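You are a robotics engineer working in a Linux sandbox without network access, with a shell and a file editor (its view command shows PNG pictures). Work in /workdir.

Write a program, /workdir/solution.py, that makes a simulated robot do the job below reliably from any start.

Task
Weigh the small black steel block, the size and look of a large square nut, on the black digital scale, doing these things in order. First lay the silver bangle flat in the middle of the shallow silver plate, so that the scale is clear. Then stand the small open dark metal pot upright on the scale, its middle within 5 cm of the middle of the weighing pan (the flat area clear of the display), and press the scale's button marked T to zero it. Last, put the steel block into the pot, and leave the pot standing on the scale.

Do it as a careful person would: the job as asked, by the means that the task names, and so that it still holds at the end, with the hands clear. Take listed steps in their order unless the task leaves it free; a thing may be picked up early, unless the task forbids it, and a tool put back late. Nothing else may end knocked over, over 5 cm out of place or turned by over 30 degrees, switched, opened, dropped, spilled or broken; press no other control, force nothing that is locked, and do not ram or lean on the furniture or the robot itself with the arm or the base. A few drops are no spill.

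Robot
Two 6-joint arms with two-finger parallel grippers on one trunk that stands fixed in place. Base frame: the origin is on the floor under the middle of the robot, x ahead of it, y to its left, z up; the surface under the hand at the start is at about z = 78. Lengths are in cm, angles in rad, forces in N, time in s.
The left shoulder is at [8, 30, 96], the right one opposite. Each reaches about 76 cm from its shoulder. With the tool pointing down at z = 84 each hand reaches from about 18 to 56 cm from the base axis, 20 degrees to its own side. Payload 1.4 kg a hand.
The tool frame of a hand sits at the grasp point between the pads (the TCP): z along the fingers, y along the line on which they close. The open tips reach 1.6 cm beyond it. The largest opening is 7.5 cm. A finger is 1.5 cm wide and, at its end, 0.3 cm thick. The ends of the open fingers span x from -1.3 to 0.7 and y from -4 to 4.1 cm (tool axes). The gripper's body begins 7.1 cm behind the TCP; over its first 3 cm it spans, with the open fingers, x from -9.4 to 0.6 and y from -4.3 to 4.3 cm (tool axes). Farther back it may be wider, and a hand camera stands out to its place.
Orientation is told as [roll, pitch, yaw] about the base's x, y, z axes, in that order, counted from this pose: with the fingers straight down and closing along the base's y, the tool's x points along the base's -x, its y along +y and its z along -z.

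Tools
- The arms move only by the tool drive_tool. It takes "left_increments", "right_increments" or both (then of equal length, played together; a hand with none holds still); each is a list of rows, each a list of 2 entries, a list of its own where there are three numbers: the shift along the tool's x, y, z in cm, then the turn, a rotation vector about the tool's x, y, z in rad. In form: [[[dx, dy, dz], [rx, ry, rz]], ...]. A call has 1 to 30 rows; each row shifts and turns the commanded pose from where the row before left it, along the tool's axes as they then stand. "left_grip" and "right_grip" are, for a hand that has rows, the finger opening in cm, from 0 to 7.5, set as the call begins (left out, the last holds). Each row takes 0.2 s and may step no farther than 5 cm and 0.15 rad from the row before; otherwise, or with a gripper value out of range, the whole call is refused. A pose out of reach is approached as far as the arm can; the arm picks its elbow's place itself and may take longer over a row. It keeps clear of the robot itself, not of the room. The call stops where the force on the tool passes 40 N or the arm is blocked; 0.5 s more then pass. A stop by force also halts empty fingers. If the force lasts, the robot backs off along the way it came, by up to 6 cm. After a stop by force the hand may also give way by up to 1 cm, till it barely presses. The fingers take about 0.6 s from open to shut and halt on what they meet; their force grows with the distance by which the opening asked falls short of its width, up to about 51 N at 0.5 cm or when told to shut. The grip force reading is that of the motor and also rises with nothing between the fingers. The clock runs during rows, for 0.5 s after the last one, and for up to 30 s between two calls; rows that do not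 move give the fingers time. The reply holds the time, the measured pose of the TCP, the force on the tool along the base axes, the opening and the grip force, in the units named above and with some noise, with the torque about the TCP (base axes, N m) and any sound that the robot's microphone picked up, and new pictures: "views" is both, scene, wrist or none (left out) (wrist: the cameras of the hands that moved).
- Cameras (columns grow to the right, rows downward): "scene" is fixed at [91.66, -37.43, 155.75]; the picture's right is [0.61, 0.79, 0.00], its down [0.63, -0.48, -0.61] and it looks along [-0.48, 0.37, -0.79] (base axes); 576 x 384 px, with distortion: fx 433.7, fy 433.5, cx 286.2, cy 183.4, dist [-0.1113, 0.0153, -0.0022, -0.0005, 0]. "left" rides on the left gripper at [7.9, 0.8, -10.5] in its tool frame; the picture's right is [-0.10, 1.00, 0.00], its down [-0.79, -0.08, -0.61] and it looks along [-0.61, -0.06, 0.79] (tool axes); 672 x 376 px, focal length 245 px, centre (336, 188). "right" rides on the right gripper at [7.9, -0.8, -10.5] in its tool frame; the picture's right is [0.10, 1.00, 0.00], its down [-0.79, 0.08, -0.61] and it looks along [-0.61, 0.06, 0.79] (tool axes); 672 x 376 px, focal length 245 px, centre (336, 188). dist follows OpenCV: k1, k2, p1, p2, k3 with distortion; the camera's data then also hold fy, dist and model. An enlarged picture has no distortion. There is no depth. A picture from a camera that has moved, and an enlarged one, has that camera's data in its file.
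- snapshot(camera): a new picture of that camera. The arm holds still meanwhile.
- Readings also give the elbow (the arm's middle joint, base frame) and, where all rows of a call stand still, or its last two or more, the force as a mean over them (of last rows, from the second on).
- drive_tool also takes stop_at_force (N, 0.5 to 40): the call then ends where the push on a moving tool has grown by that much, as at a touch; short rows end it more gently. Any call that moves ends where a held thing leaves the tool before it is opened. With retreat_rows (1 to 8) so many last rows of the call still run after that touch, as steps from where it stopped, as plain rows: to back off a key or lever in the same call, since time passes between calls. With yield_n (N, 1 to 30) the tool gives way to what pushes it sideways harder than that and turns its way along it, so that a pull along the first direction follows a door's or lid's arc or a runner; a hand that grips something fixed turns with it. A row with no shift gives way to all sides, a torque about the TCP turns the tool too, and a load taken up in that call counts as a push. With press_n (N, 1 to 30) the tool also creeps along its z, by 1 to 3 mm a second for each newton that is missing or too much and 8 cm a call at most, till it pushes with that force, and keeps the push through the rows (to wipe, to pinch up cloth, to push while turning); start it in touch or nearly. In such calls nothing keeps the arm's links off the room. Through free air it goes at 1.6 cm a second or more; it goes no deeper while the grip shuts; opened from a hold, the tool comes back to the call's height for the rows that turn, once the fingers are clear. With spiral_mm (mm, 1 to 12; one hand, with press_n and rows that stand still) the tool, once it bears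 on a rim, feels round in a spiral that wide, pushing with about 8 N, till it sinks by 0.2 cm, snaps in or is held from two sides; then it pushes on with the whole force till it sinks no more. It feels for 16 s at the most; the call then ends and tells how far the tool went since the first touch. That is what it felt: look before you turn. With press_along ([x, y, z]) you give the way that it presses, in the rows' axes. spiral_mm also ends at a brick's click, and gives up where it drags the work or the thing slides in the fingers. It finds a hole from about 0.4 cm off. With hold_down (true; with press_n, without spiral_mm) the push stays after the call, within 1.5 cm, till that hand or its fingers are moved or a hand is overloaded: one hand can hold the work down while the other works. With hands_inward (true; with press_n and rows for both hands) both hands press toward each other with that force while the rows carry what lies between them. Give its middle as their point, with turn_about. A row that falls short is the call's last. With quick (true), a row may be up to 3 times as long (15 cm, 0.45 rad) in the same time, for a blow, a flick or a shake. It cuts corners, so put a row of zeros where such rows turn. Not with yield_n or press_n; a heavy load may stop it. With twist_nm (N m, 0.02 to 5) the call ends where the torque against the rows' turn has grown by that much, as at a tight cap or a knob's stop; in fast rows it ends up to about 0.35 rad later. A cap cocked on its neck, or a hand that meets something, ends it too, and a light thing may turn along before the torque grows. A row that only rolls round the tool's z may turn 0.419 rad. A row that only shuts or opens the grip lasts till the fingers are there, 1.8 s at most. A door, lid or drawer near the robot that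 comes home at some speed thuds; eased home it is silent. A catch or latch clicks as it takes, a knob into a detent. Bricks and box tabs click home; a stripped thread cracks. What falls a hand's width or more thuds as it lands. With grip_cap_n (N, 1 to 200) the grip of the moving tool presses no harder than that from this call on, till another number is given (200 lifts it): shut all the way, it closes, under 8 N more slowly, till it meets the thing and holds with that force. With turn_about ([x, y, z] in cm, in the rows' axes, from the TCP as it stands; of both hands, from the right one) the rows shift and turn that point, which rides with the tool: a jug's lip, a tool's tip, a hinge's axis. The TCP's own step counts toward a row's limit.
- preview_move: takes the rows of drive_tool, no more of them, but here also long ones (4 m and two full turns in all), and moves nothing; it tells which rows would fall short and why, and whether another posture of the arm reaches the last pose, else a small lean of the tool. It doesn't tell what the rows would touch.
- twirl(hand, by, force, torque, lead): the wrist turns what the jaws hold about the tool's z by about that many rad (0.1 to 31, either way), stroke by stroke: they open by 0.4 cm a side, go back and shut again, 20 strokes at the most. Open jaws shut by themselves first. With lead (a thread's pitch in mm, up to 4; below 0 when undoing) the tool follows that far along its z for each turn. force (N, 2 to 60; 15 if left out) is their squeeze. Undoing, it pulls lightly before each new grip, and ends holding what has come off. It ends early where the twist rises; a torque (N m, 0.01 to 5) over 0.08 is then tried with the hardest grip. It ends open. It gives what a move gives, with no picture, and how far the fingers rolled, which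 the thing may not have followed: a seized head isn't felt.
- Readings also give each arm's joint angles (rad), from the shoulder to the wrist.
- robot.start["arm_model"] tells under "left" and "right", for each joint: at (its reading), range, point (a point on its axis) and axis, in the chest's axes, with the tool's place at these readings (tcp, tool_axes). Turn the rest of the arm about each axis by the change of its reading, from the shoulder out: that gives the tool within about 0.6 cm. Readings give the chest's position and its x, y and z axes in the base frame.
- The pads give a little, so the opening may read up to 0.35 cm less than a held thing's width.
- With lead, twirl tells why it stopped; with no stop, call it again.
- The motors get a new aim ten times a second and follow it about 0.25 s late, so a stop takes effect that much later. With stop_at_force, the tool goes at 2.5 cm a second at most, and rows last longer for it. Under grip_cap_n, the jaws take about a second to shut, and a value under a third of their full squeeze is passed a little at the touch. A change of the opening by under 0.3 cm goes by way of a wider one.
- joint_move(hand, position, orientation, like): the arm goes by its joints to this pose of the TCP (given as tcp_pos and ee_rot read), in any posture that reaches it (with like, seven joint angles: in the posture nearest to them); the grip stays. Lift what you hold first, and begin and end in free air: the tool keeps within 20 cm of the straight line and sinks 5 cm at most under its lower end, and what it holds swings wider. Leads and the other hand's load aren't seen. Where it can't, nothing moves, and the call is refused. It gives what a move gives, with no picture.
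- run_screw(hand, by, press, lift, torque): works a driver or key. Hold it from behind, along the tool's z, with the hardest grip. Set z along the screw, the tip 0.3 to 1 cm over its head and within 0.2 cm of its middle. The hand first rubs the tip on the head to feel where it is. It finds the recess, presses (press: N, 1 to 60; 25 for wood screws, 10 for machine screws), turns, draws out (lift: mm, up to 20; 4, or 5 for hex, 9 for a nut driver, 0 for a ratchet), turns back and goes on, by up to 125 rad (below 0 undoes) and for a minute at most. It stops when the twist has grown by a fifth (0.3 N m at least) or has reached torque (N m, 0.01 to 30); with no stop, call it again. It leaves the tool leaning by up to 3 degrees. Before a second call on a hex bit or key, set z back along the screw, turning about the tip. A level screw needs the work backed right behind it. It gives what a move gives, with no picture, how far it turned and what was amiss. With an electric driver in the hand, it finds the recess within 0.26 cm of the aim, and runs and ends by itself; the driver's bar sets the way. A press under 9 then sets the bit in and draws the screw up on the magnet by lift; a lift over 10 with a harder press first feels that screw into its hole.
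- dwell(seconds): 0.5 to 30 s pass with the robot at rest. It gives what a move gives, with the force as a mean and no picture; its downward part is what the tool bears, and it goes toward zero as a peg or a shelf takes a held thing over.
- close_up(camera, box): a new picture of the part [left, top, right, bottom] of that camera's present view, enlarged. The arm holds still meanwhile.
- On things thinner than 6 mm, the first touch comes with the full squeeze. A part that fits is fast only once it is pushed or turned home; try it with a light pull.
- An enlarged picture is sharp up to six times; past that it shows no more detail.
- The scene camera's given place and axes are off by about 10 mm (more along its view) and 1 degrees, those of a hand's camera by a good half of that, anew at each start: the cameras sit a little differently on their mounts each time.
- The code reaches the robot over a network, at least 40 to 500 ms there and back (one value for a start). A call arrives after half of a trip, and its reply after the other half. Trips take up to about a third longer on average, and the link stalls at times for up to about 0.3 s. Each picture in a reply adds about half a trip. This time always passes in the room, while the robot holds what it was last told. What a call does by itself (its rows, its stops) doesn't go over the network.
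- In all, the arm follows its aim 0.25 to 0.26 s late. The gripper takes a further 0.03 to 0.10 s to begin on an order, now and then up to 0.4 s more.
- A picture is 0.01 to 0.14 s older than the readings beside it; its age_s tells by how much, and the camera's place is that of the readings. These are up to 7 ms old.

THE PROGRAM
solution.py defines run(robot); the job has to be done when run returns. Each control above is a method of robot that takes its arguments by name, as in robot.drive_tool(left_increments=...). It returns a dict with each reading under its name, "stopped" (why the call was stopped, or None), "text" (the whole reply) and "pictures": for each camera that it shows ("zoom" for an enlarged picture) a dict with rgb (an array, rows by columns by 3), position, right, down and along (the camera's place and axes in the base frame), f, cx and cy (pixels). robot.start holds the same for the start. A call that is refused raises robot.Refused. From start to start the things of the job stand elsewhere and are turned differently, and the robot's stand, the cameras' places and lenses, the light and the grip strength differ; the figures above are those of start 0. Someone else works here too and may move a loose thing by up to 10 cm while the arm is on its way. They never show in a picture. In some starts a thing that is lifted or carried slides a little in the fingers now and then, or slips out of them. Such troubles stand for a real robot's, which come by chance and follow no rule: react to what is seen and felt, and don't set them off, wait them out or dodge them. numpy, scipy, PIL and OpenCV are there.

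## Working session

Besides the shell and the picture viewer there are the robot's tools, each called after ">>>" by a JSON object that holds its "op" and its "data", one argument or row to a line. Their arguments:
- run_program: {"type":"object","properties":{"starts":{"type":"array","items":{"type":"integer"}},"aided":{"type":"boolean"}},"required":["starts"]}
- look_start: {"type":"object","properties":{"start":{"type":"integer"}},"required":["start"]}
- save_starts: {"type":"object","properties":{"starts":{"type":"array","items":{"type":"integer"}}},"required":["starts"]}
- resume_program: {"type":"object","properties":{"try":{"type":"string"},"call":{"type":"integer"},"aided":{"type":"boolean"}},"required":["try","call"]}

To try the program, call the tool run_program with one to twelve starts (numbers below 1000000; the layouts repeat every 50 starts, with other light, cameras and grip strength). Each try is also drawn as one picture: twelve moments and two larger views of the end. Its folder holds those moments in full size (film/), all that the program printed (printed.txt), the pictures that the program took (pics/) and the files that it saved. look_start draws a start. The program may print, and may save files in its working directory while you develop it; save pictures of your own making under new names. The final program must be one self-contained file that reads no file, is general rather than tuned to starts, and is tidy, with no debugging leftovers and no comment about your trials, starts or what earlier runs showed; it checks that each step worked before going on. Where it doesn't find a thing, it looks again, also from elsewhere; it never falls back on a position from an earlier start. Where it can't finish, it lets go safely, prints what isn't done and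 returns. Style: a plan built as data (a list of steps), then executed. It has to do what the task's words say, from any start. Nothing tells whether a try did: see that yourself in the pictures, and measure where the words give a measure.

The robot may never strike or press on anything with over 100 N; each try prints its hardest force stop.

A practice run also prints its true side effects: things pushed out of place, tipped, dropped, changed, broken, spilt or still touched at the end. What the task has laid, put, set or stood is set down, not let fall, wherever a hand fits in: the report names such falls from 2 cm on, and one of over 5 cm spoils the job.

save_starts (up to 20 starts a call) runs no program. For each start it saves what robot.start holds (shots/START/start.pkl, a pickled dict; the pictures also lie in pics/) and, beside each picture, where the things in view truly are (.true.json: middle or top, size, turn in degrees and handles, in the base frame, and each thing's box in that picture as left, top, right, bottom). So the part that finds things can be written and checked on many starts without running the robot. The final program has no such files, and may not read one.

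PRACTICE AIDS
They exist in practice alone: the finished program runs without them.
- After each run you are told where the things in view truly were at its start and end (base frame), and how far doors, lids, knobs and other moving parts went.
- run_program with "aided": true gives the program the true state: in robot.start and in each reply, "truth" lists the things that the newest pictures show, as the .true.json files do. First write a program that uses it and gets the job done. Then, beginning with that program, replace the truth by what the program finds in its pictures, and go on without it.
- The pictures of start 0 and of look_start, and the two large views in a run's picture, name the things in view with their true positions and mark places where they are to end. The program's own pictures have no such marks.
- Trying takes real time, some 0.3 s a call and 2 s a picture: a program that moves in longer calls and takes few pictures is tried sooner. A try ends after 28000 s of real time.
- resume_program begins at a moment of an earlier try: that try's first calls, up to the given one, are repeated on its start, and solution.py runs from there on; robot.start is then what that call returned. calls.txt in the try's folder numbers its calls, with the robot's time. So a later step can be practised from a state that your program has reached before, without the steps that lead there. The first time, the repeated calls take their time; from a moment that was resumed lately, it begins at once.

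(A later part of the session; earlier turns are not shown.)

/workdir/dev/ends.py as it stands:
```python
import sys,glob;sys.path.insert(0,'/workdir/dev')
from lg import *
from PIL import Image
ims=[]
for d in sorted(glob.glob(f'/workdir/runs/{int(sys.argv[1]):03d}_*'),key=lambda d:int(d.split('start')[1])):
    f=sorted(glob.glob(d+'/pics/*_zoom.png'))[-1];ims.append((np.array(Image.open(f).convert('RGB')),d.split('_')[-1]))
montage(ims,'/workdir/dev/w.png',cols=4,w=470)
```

>>> {"op": "run_program", "data": {
  "starts": [44,45,46,47,48,49,1026,2029,3035,4011,5016,6002]
}}

```text
start 44: the program ran to its end; ended at 391 s after 275 calls; force stops 0; side effects: none; picture: runs/027_start44/film.png
truly, at the start (base frame, cm): silver bangle middle [51.9, -5.0, 80.1], turned -90.0 degrees; silver plate top [57.9, 16.5, 78.5], turned 39.0 degrees; punch pot middle [50.7, -24.1, 80.7], turned -47.0 degrees; scale pan top [51.9, -5.0, 79.8], turned -90.0 degrees; scale tare button middle [41.5, -10.5, 79.9], slid to -0.0 (shut 0.0, open 0.2); steel die block middle [28.8, 9.1, 78.8], turned -172.0 degrees; scale middle [50.1, -5.0, 78.9], turned -90.0 degrees; silver offering plate middle [57.9, 16.5, 78.8], turned 39.0 degrees; middle left upper drawer middle [42.7, -17.5, 63.7], slid to 0.0 (shut 0.0, open 34.0)
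truly, at the end (base frame, cm): silver bangle middle [58.3, 16.5, 78.8], turned -81.0 degrees; silver plate top [57.9, 16.4, 78.5], turned 40.0 degrees; punch pot middle [52.0, -4.5, 82.5], turned -29.0 degrees; scale pan top [51.9, -5.0, 79.8], turned -90.0 degrees; scale tare button middle [41.5, -10.5, 79.9], slid to -0.0 (shut 0.0, open 0.2); steel die block middle [53.0, -4.9, 81.0], turned 151.0 degrees; far left upper drawer middle [42.7, 39.5, 63.7], slid to 0.0 (shut 0.0, open 34.0)
truly, parts that move: scale tare button slides from 0 (shut) to 2 (open) mm: -0 at the start, -0 to 2 on the way, -0 at the end; middle left upper drawer slides from 0 (shut) to 340 (open) mm: 0 at the start, 0 to 0 on the way, 0 at the end; far left upper drawer slides from 0 (shut) to 340 (open) mm: 0 at the start, 0 to 0 on the way, 0 at the end; middle left lower drawer slides from 0 (shut) to 340 (open) mm: 0 at the start, 0 to 0 on the way, 0 at the end; far left lower drawer slides from 0 (shut) to 340 (open) mm: 0 at the start, 0 to 0 on the way, 0 at the end
Step: lay the bangle flat in the middle of the plate
Step: stand the pot on the middle of the weighing pan
Step: press T to zero the scale
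Step: put the steel block into the pot
Done: the block is in the pot on the zeroed scale.

start 45: the program ran to its end; ended at 334 s after 266 calls; force stops 0; side effects: none; picture: runs/027_start45/film.png
truly, at the start (base frame, cm): silver bangle middle [40.6, -5.0, 80.1], turned -90.0 degrees; silver plate top [48.3, 18.2, 78.5], turned -49.0 degrees; punch pot middle [51.2, -32.9, 80.7], turned 138.0 degrees; scale pan top [40.6, -5.0, 79.8], turned -90.0 degrees; scale tare button middle [30.2, -10.5, 79.9], slid to -0.0 (shut 0.0, open 0.2); steel die block middle [25.3, 17.8, 78.8], turned 17.0 degrees; scale middle [38.8, -5.0, 78.9], turned -90.0 degrees; silver offering plate middle [48.3, 18.2, 78.8], turned -49.0 degrees; middle left upper drawer middle [42.7, -17.5, 63.7], slid to 0.0 (shut 0.0, open 34.0)
truly, at the end (base frame, cm): silver bangle middle [48.3, 18.2, 78.8], turned -57.0 degrees; silver plate top [48.3, 18.2, 78.5], turned -49.0 degrees; punch pot middle [40.4, -4.4, 82.5], turned 179.0 degrees; scale pan top [40.6, -5.0, 79.8], turned -90.0 degrees; scale tare button middle [30.2, -10.5, 79.9], slid to -0.0 (shut 0.0, open 0.2); steel die block middle [40.9, -4.9, 81.0], turned -40.0 degrees; silver offering plate middle [48.3, 18.2, 78.8], turned -49.0 degrees; scale middle [38.8, -5.0, 78.9], turned -90.0 degrees; far left upper drawer middle [42.7, 39.5, 63.7], slid to 0.0 (shut 0.0, open 34.0)
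truly, parts that move: scale tare button slides from 0 (shut) to 2 (open) mm: -0 at the start, -0 to 2 on the way, -0 at the end; middle left upper drawer slides from 0 (shut) to 340 (open) mm: 0 at the start, 0 to 0 on the way, 0 at the end; far left upper drawer slides from 0 (shut) to 340 (open) mm: 0 at the start, 0 to 0 on the way, 0 at the end; middle left lower drawer slides from 0 (shut) to 340 (open) mm: 0 at the start, 0 to 0 on the way, 0 at the end; far left lower drawer slides from 0 (shut) to 340 (open) mm: 0 at the start, 0 to 0 on the way, 0 at the end
Step: lay the bangle flat in the middle of the plate
Step: stand the pot on the middle of the weighing pan
Step: press T to zero the scale
Step: put the steel block into the pot
Done: the block is in the pot on the zeroed scale.

start 46: the program ran to its end; ended at 369 s after 269 calls; force stops 0; side effects: none; picture: runs/027_start46/film.png
truly, at the start (base frame, cm): silver bangle middle [43.8, -11.3, 80.1], turned -90.0 degrees; silver plate top [36.8, 13.4, 78.5], turned -46.0 degrees; punch pot middle [48.8, -26.4, 80.7], turned 41.0 degrees; scale pan top [43.8, -11.3, 79.8], turned -90.0 degrees; scale tare button middle [33.4, -16.8, 79.9], slid to -0.0 (shut 0.0, open 0.2); steel die block middle [19.5, 7.2, 78.8], turned 6.0 degrees; silver offering plate middle [36.8, 13.4, 78.8], turned -46.0 degrees; scale middle [42.0, -11.3, 78.9], turned -90.0 degrees
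truly, at the end (base frame, cm): silver bangle middle [37.3, 13.4, 78.8], turned -80.0 degrees; silver plate top [36.9, 13.5, 78.5], turned -46.0 degrees; punch pot middle [43.8, -11.0, 82.5], turned 60.0 degrees; scale pan top [43.8, -11.3, 79.8], turned -90.0 degrees; scale tare button middle [33.4, -16.8, 79.9], slid to -0.0 (shut 0.0, open 0.2); steel die block middle [44.1, -10.9, 81.0], turned 27.0 degrees; silver offering plate middle [36.9, 13.5, 78.8], turned -46.0 degrees; scale middle [42.0, -11.3, 78.9], turned -90.0 degrees
truly, parts that move: scale tare button slides from 0 (shut) to 2 (open) mm: -0 at the start, -0 to 2 on the way, -0 at the end
Step: lay the bangle flat in the middle of the plate
Step: stand the pot on the middle of the weighing pan
Step: press T to zero the scale
Step: put the steel block into the pot
Done: the block is in the pot on the zeroed scale.

start 47: the program ran to its end; ended at 412 s after 264 calls; force stops 0; side effects: none; picture: runs/027_start47/film.png
truly, at the start (base frame, cm): silver bangle middle [58.9, 5.0, 80.1], turned -90.0 degrees; silver plate top [56.1, 33.4, 78.5], turned -120.0 degrees; punch pot middle [55.7, -16.4, 80.7], turned 6.0 degrees; scale pan top [58.9, 5.0, 79.8], turned -90.0 degrees; scale tare button middle [48.5, -0.5, 79.9], slid to -0.0 (shut 0.0, open 0.2); steel die block middle [40.3, 11.5, 78.8], turned -42.0 degrees; scale middle [57.1, 5.0, 78.9], turned -90.0 degrees; silver offering plate middle [56.1, 33.4, 78.8], turned -120.0 degrees; middle left upper drawer middle [47.7, -7.5, 63.7], slid to 0.0 (shut 0.0, open 34.0)
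truly, at the end (base frame, cm): silver bangle middle [56.7, 33.7, 78.8], turned -42.0 degrees; silver plate top [56.1, 33.4, 78.5], turned -120.0 degrees; punch pot middle [57.3, 5.6, 82.5], turned 23.0 degrees; scale pan top [58.9, 5.0, 79.8], turned -90.0 degrees; scale tare button middle [48.5, -0.5, 79.9], slid to -0.0 (shut 0.0, open 0.2); silver offering plate middle [56.1, 33.4, 78.8], turned -120.0 degrees
truly, parts that move: scale tare button slides from 0 (shut) to 2 (open) mm: -0 at the start, -0 to 2 on the way, -0 at the end; middle left upper drawer slides from 0 (shut) to 340 (open) mm: 0 at the start, 0 to 0 on the way, 0 at the end; middle left lower drawer slides from 0 (shut) to 340 (open) mm: 0 at the start, 0 to 0 on the way, 0 at the end; far left upper drawer slides from 0 (shut) to 340 (open) mm: 0 at the start, 0 to 0 on the way, 0 at the end; far left lower drawer slides from 0 (shut) to 340 (open) mm: 0 at the start, 0 to 0 on the way, 0 at the end
Step: lay the bangle flat in the middle of the plate
Step: stand the pot on the middle of the weighing pan
Step: press T to zero the scale
Step: put the steel block into the pot
Done: the block is in the pot on the zeroed scale.

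start 48: the program ran to its end; ended at 419 s after 267 calls; force stops 0; side effects: none; picture: runs/027_start48/film.png
truly, at the start (base frame, cm): silver bangle middle [43.8, -3.9, 80.1], turned -90.0 degrees; silver plate top [47.7, 21.1, 78.5], turned 75.0 degrees; punch pot middle [42.0, -26.8, 80.7], turned -115.0 degrees; scale pan top [43.8, -3.9, 79.8], turned -90.0 degrees; scale tare button middle [33.4, -9.4, 79.9], slid to -0.0 (shut 0.0, open 0.2); steel die block middle [23.7, 8.0, 78.8], turned 5.0 degrees; silver offering plate middle [47.7, 21.1, 78.8], turned 75.0 degrees; scale middle [42.0, -3.9, 78.9], turned -90.0 degrees; middle left upper drawer middle [37.7, -7.5, 63.7], slid to 0.0 (shut 0.0, open 34.0)
truly, at the end (base frame, cm): silver bangle middle [47.8, 21.1, 78.8], turned -71.0 degrees; silver plate top [47.7, 21.1, 78.5], turned 75.0 degrees; punch pot middle [43.9, -3.2, 82.5], turned -84.0 degrees; scale pan top [43.8, -3.9, 79.8], turned -90.0 degrees; scale tare button middle [33.4, -9.4, 79.9], slid to -0.0 (shut 0.0, open 0.2); steel die block middle [44.2, -3.4, 81.0], turned 48.0 degrees; silver offering plate middle [47.7, 21.1, 78.8], turned 75.0 degrees; scale middle [42.0, -3.9, 78.9], turned -90.0 degrees
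truly, parts that move: scale tare button slides from 0 (shut) to 2 (open) mm: -0 at the start, -0 to 2 on the way, -0 at the end; middle left upper drawer slides from 0 (shut) to 340 (open) mm: 0 at the start, 0 to 0 on the way, 0 at the end
Step: lay the bangle flat in the middle of the plate
Step: stand the pot on the middle of the weighing pan
Step: press T to zero the scale
Step: put the steel block into the pot
Done: the block is in the pot on the zeroed scale.

start 49: the program ran to its end; ended at 366 s after 274 calls; force stops 0; side effects: none; picture: runs/027_start49/film.png
truly, at the start (base frame, cm): silver bangle middle [49.5, -5.0, 80.1], turned -90.0 degrees; silver plate top [53.2, 18.5, 78.5], turned 127.0 degrees; punch pot middle [56.7, -23.8, 80.7], turned -171.0 degrees; scale pan top [49.5, -5.0, 79.8], turned -90.0 degrees; scale tare button middle [39.1, -10.5, 79.9], slid to -0.0 (shut 0.0, open 0.2); steel die block middle [31.9, 6.8, 78.8], turned -36.0 degrees; scale middle [47.7, -5.0, 78.9], turned -90.0 degrees; silver offering plate middle [53.2, 18.5, 78.8], turned 127.0 degrees; middle left upper drawer middle [47.7, -17.5, 63.7], slid to 0.0 (shut 0.0, open 34.0)
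truly, at the end (base frame, cm): silver bangle middle [52.9, 19.0, 78.8], turned -92.0 degrees; silver plate top [53.2, 18.5, 78.5], turned 127.0 degrees; punch pot middle [49.7, -4.5, 82.5], turned -145.0 degrees; scale pan top [49.5, -5.0, 79.8], turned -90.0 degrees; scale tare button middle [39.1, -10.5, 79.9], slid to -0.0 (shut 0.0, open 0.2); steel die block middle [50.9, -5.3, 81.0], turned -38.0 degrees; silver offering plate middle [53.2, 18.5, 78.8], turned 127.0 degrees; scale middle [47.7, -5.0, 78.9], turned -90.0 degrees
truly, parts that move: scale tare button slides from 0 (shut) to 2 (open) mm: -0 at the start, -0 to 2 on the way, -0 at the end; middle left upper drawer slides from 0 (shut) to 340 (open) mm: 0 at the start, 0 to 0 on the way, 0 at the end; far left upper drawer slides from 0 (shut) to 340 (open) mm: 0 at the start, 0 to 0 on the way, 0 at the end; middle left lower drawer slides from 0 (shut) to 340 (open) mm: 0 at the start, 0 to 0 on the way, 0 at the end; far left lower drawer slides from 0 (shut) to 340 (open) mm: 0 at the start, 0 to 0 on the way, 0 at the end
Step: lay the bangle flat in the middle of the plate
Step: stand the pot on the middle of the weighing pan
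Step: press T to zero the scale
Step: put the steel block into the pot
Done: the block is in the pot on the zeroed scale.

start 1026: the program ran to its end; ended at 338 s after 266 calls; force stops 0; side effects: none; picture: runs/027_start1026/film.png
truly, at the start (base frame, cm): silver bangle middle [39.4, 5.0, 80.1], turned -90.0 degrees; silver plate top [55.8, 29.0, 78.5], turned -52.0 degrees; punch pot middle [51.0, -20.2, 80.7], turned 83.0 degrees; scale pan top [39.4, 5.0, 79.8], turned -90.0 degrees; scale tare button middle [29.0, -0.5, 79.9], slid to -0.0 (shut 0.0, open 0.2); steel die block middle [39.8, 19.0, 78.8], turned -52.0 degrees; scale middle [37.6, 5.0, 78.9], turned -90.0 degrees; silver offering plate middle [55.8, 29.0, 78.8], turned -52.0 degrees; middle left upper drawer middle [37.7, -7.5, 63.7], slid to 0.0 (shut 0.0, open 34.0)
truly, at the end (base frame, cm): silver bangle middle [56.0, 29.4, 78.8], turned -47.0 degrees; silver plate top [55.9, 29.4, 78.5], turned -53.0 degrees; punch pot middle [39.4, 5.5, 82.5], turned 116.0 degrees; scale pan top [39.4, 5.0, 79.8], turned -90.0 degrees; scale tare button middle [29.0, -0.5, 79.9], slid to -0.0 (shut 0.0, open 0.2); steel die block middle [39.8, 5.3, 81.0], turned -37.0 degrees; scale middle [37.6, 5.0, 78.9], turned -90.0 degrees; silver offering plate middle [55.9, 29.4, 78.8], turned -53.0 degrees
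truly, parts that move: scale tare button slides from 0 (shut) to 2 (open) mm: -0 at the start, -0 to 2 on the way, -0 at the end; middle left upper drawer slides from 0 (shut) to 340 (open) mm: 0 at the start, 0 to 0 on the way, 0 at the end; far left upper drawer slides from 0 (shut) to 340 (open) mm: 0 at the start, 0 to 0 on the way, 0 at the end; far left lower drawer slides from 0 (shut) to 340 (open) mm: 0 at the start, 0 to 0 on the way, 0 at the end
Step: lay the bangle flat in the middle of the plate
Step: stand the pot on the middle of the weighing pan
Step: press T to zero the scale
Step: put the steel block into the pot
Done: the block is in the pot on the zeroed scale.

start 2029: the program ran to its end; ended at 416 s after 267 calls; force stops 0; side effects: none; picture: runs/027_start2029/film.png
truly, at the start (base frame, cm): silver bangle middle [51.4, 5.0, 80.1], turned -90.0 degrees; silver plate top [45.6, 32.7, 78.5], turned 95.0 degrees; punch pot middle [58.5, -17.4, 80.7], turned -83.0 degrees; scale pan top [51.4, 5.0, 79.8], turned -90.0 degrees; scale tare button middle [41.0, -0.5, 79.9], slid to -0.0 (shut 0.0, open 0.2); steel die block middle [32.3, 11.7, 78.8], turned 143.0 degrees; scale middle [49.6, 5.0, 78.9], turned -90.0 degrees; silver offering plate middle [45.6, 32.7, 78.8], turned 95.0 degrees; middle left upper drawer middle [37.7, -7.5, 63.7], slid to 0.0 (shut 0.0, open 34.0)
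truly, at the end (base frame, cm): silver bangle middle [45.6, 32.7, 78.8], turned -44.0 degrees; silver plate top [45.6, 32.7, 78.5], turned 95.0 degrees; punch pot middle [51.8, 5.8, 82.5], turned -58.0 degrees; scale pan top [51.4, 5.0, 79.8], turned -90.0 degrees; scale tare button middle [41.0, -0.5, 79.9], slid to -0.0 (shut 0.0, open 0.2); steel die block middle [52.5, 5.6, 81.0], turned 153.0 degrees; silver offering plate middle [45.6, 32.7, 78.8], turned 95.0 degrees
truly, parts that move: scale tare button slides from 0 (shut) to 2 (open) mm: -0 at the start, -0 to 2 on the way, -0 at the end; middle left upper drawer slides from 0 (shut) to 340 (open) mm: 0 at the start, 0 to 0 on the way, 0 at the end; far left lower drawer slides from 0 (shut) to 340 (open) mm: 0 at the start, 0 to 0 on the way, 0 at the end
Step: lay the bangle flat in the middle of the plate
Step: stand the pot on the middle of the weighing pan
Step: press T to zero the scale
Step: put the steel block into the pot
Done: the block is in the pot on the zeroed scale.

start 3035: the program ran to its end; ended at 393 s after 296 calls; force stops 0; side effects: none; picture: runs/027_start3035/film.png
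truly, at the start (base frame, cm): silver bangle middle [60.7, -5.0, 80.1], turned -90.0 degrees; silver plate top [63.4, 24.2, 78.5], turned -29.0 degrees; punch pot middle [54.8, -26.3, 80.7], turned 56.0 degrees; scale pan top [60.7, -5.0, 79.8], turned -90.0 degrees; scale tare button middle [50.3, -10.5, 79.9], slid to -0.0 (shut 0.0, open 0.2); steel die block middle [49.3, 16.2, 78.8], turned -137.0 degrees; scale middle [58.9, -5.0, 78.9], turned -90.0 degrees
truly, at the end (base frame, cm): silver bangle middle [63.4, 24.2, 78.8], turned -71.0 degrees; silver plate top [63.3, 24.2, 78.5], turned -28.0 degrees; punch pot middle [59.1, -4.6, 82.5], turned 77.0 degrees; scale pan top [60.7, -5.0, 79.8], turned -90.0 degrees; scale tare button middle [50.3, -10.5, 79.9], slid to -0.0 (shut 0.0, open 0.2); steel die block middle [60.4, -5.5, 81.0], turned 145.0 degrees
truly, parts that move: scale tare button slides from 0 (shut) to 2 (open) mm: -0 at the start, -0 to 2 on the way, -0 at the end; middle left upper drawer slides from 0 (shut) to 340 (open) mm: 0 at the start, 0 to 0 on the way, 0 at the end; middle left lower drawer slides from 0 (shut) to 340 (open) mm: 0 at the start, 0 to 0 on the way, 0 at the end; far left upper drawer slides from 0 (shut) to 340 (open) mm: 0 at the start, 0 to 0 on the way, 0 at the end; far left lower drawer slides from 0 (shut) to 340 (open) mm: 0 at the start, 0 to 0 on the way, 0 at the end
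Step: lay the bangle flat in the middle of the plate
Step: stand the pot on the middle of the weighing pan
Step: press T to zero the scale
Step: put the steel block into the pot
Done: the block is in the pot on the zeroed scale.

start 4011: the program ran to its end; ended at 370 s after 262 calls; force stops 0; side effects: none; picture: runs/027_start4011/film.png
truly, at the start (base frame, cm): silver bangle middle [54.8, 0.0, 80.1], turned -90.0 degrees; silver plate top [61.1, 19.3, 78.5], turned -101.0 degrees; punch pot middle [68.5, -15.6, 80.7], turned 80.0 degrees; scale pan top [54.8, 0.0, 79.8], turned -90.0 degrees; scale tare button middle [44.4, -5.5, 79.9], slid to -0.0 (shut 0.0, open 0.2); steel die block middle [44.5, 27.1, 78.8], turned 138.0 degrees; scale middle [53.0, 0.0, 78.9], turned -90.0 degrees; middle left upper drawer middle [42.7, -12.5, 63.7], slid to 0.0 (shut 0.0, open 34.0); silver offering plate middle [61.1, 19.3, 78.8], turned -101.0 degrees
truly, at the end (base frame, cm): silver bangle middle [61.3, 19.3, 78.8], turned -73.0 degrees; silver plate top [61.1, 19.3, 78.5], turned -101.0 degrees; punch pot middle [55.0, 0.7, 82.5], turned 101.0 degrees; scale pan top [54.8, 0.0, 79.8], turned -90.0 degrees; scale tare button middle [44.4, -5.5, 79.9], slid to -0.0 (shut 0.0, open 0.2); steel die block middle [56.2, 0.1, 81.0], turned 151.0 degrees
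truly, parts that move: scale tare button slides from 0 (shut) to 2 (open) mm: -0 at the start, -0 to 2 on the way, -0 at the end; middle left upper drawer slides from 0 (shut) to 340 (open) mm: 0 at the start, 0 to 0 on the way, 0 at the end; far left upper drawer slides from 0 (shut) to 340 (open) mm: 0 at the start, 0 to 0 on the way, 0 at the end; middle left lower drawer slides from 0 (shut) to 340 (open) mm: 0 at the start, 0 to 0 on the way, 0 at the end; far left lower drawer slides from 0 (shut) to 340 (open) mm: 0 at the start, 0 to 0 on the way, 0 at the end
Step: lay the bangle flat in the middle of the plate
Step: stand the pot on the middle of the weighing pan
Step: press T to zero the scale
Step: put the steel block into the pot
Done: the block is in the pot on the zeroed scale.

start 5016: the program ran to its end; ended at 443 s after 312 calls; force stops 0; side effects: none; picture: runs/027_start5016/film.png
truly, at the start (base frame, cm): silver bangle middle [57.5, -5.0, 80.1], turned -90.0 degrees; silver plate top [49.6, 22.8, 78.5], turned 109.0 degrees; punch pot middle [61.8, -23.7, 80.7], turned -120.0 degrees; scale pan top [57.5, -5.0, 79.8], turned -90.0 degrees; scale tare button middle [47.1, -10.5, 79.9], slid to -0.0 (shut 0.0, open 0.2); steel die block middle [55.9, 7.1, 78.8], turned 97.0 degrees; silver offering plate middle [49.6, 22.8, 78.8], turned 109.0 degrees; scale middle [55.7, -5.0, 78.9], turned -90.0 degrees; middle left upper drawer middle [42.7, -17.5, 63.7], slid to 0.0 (shut 0.0, open 34.0)
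truly, at the end (base frame, cm): silver bangle middle [49.7, 22.7, 78.8], turned -80.0 degrees; silver plate top [49.5, 22.6, 78.5], turned 109.0 degrees; punch pot middle [55.9, -4.2, 82.5], turned -105.0 degrees; scale pan top [57.5, -5.0, 79.8], turned -90.0 degrees; scale tare button middle [47.1, -10.5, 79.9], slid to -0.0 (shut 0.0, open 0.2); steel die block middle [57.1, -5.1, 81.0], turned 148.0 degrees; silver offering plate middle [49.5, 22.6, 78.8], turned 109.0 degrees; far left upper drawer middle [42.7, 39.5, 63.7], slid to 0.0 (shut 0.0, open 34.0)
truly, parts that move: scale tare button slides from 0 (shut) to 2 (open) mm: -0 at the start, -0 to 2 on the way, -0 at the end; middle left upper drawer slides from 0 (shut) to 340 (open) mm: 0 at the start, 0 to 0 on the way, 0 at the end; far left upper drawer slides from 0 (shut) to 340 (open) mm: 0 at the start, 0 to 0 on the way, 0 at the end; middle left lower drawer slides from 0 (shut) to 340 (open) mm: 0 at the start, 0 to 0 on the way, 0 at the end; far left lower drawer slides from 0 (shut) to 340 (open) mm: 0 at the start, 0 to 0 on the way, 0 at the end
Step: lay the bangle flat in the middle of the plate
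Step: stand the pot on the middle of the weighing pan
Step: press T to zero the scale
Step: put the steel block into the pot
Done: the block is in the pot on the zeroed scale.

start 6002: the program ran to its end; ended at 366 s after 261 calls; force stops 0; side effects: none; picture: runs/027_start6002/film.png
truly, at the start (base frame, cm): silver bangle middle [37.8, -5.0, 80.1], turned -90.0 degrees; silver plate top [45.0, 24.1, 78.5], turned 162.0 degrees; punch pot middle [50.3, -19.2, 80.7], turned -172.0 degrees; scale pan top [37.8, -5.0, 79.8], turned -90.0 degrees; scale tare button middle [27.4, -10.5, 79.9], slid to -0.0 (shut 0.0, open 0.2); steel die block middle [24.2, 11.0, 78.8], turned -86.0 degrees; scale middle [36.0, -5.0, 78.9], turned -90.0 degrees; silver offering plate middle [45.0, 24.1, 78.8], turned 162.0 degrees; middle left upper drawer middle [42.7, -17.5, 63.7], slid to 0.0 (shut 0.0, open 34.0)
truly, at the end (base frame, cm): silver bangle middle [45.2, 24.1, 78.8], turned -54.0 degrees; silver plate top [45.0, 24.1, 78.5], turned 162.0 degrees; punch pot middle [37.3, -4.7, 82.5], turned -148.0 degrees; scale pan top [37.8, -5.0, 79.8], turned -90.0 degrees; scale tare button middle [27.4, -10.5, 79.9], slid to -0.0 (shut 0.0, open 0.2); steel die block middle [37.5, -4.9, 81.0], turned -46.0 degrees; silver offering plate middle [45.0, 24.1, 78.8], turned 162.0 degrees; scale middle [36.0, -5.0, 78.9], turned -90.0 degrees; far left upper drawer middle [42.7, 39.5, 63.7], slid to 0.0 (shut 0.0, open 34.0)
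truly, parts that move: scale tare button slides from 0 (shut) to 2 (open) mm: -0 at the start, -0 to 2 on the way, -0 at the end; middle left upper drawer slides from 0 (shut) to 340 (open) mm: 0 at the start, 0 to 0 on the way, 0 at the end; far left upper drawer slides from 0 (shut) to 340 (open) mm: 0 at the start, 0 to 0 on the way, 0 at the end; middle left lower drawer slides from 0 (shut) to 340 (open) mm: 0 at the start, 0 to 0 on the way, 0 at the end; far left lower drawer slides from 0 (shut) to 340 (open) mm: 0 at the start, 0 to 0 on the way, 0 at the end
Step: lay the bangle flat in the middle of the plate
Step: stand the pot on the middle of the weighing pan
Step: press T to zero the scale
Step: put the steel block into the pot
Done: the block is in the pot on the zeroed scale.
```

```bash
cd /workdir && cp solution.py dev/solution_run027.py && rm -rf dev/src_run027 && cp -r src dev/src_run027 && sed -i "s#glob.glob(d+'/pics/\*_zoom.png')#glob.glob(d+'/pics/*.png')#" dev/ends.py && python3 dev/ends.py 27
```

```text
(no output)
```

View /workdir/dev/w.png

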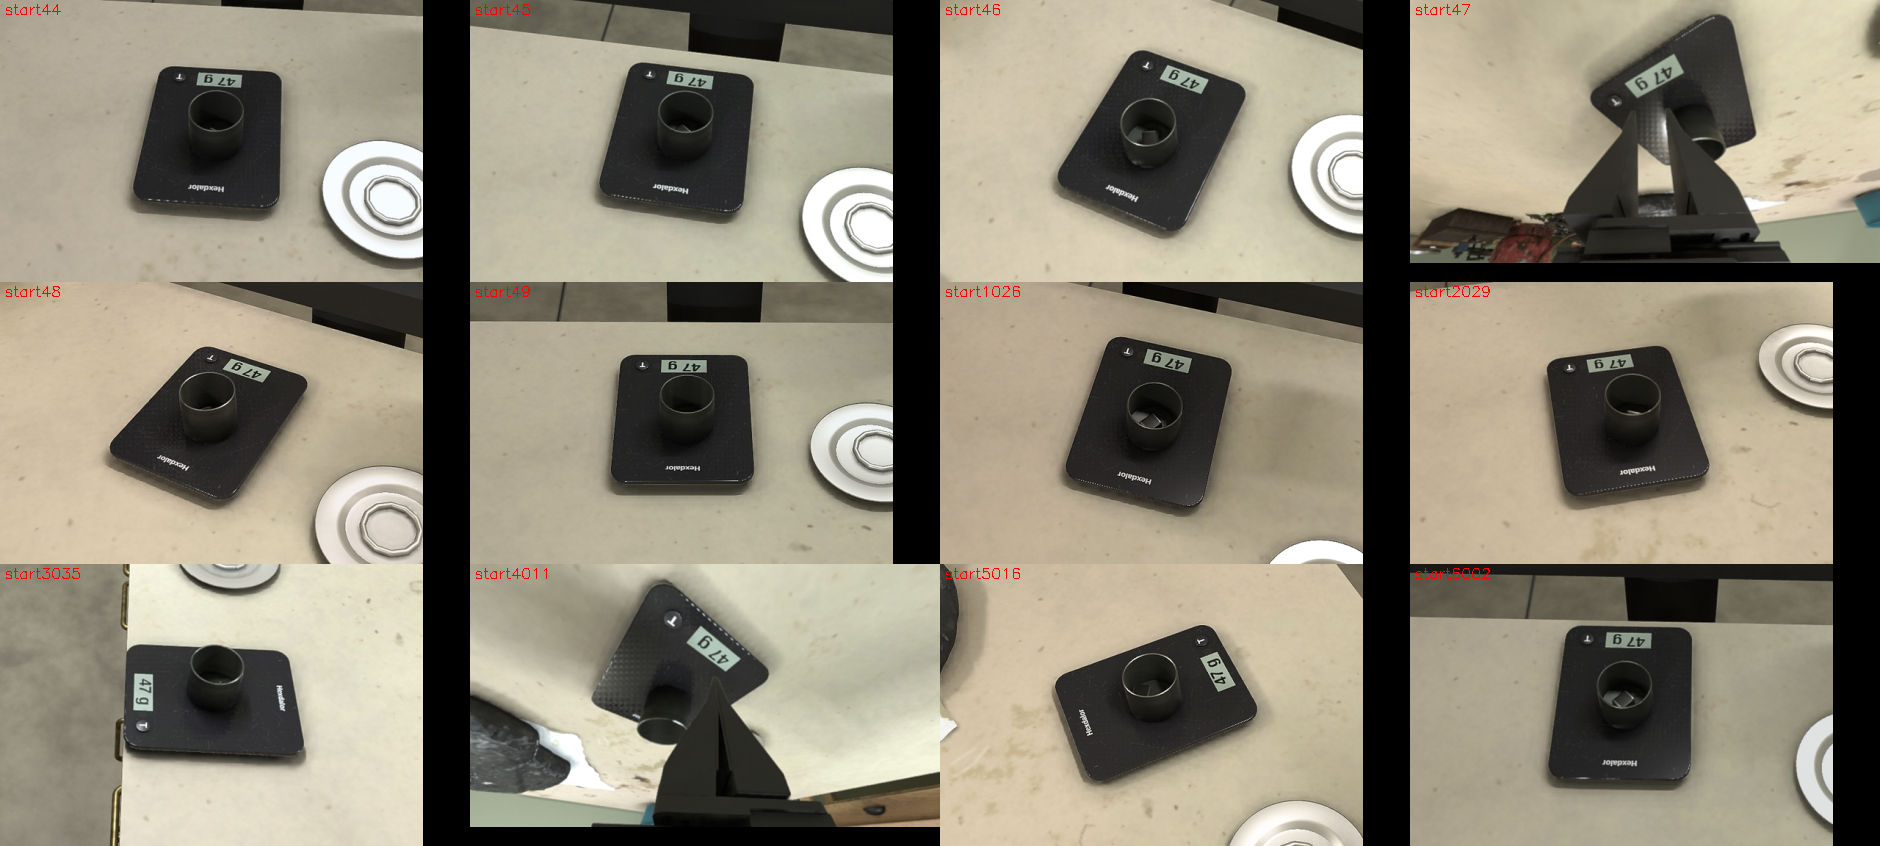

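```bash
cd /workdir && md5sum solution.py dev/solution_run027.py && wc -l solution.py && python3 -m py_compile solution.py && echo compiled && grep -nE "open\(|truth|imwrite|\.save\(|pickle|np\.load" solution.py | head; ls
```

```text
0979e79a84ea591c90a34dd392b393f5  solution.py
0979e79a84ea591c90a34dd392b393f5  dev/solution_run027.py
1463 solution.py
compiled
__pycache__
dev
pics
runs
shots
solution.py
src
start0
```

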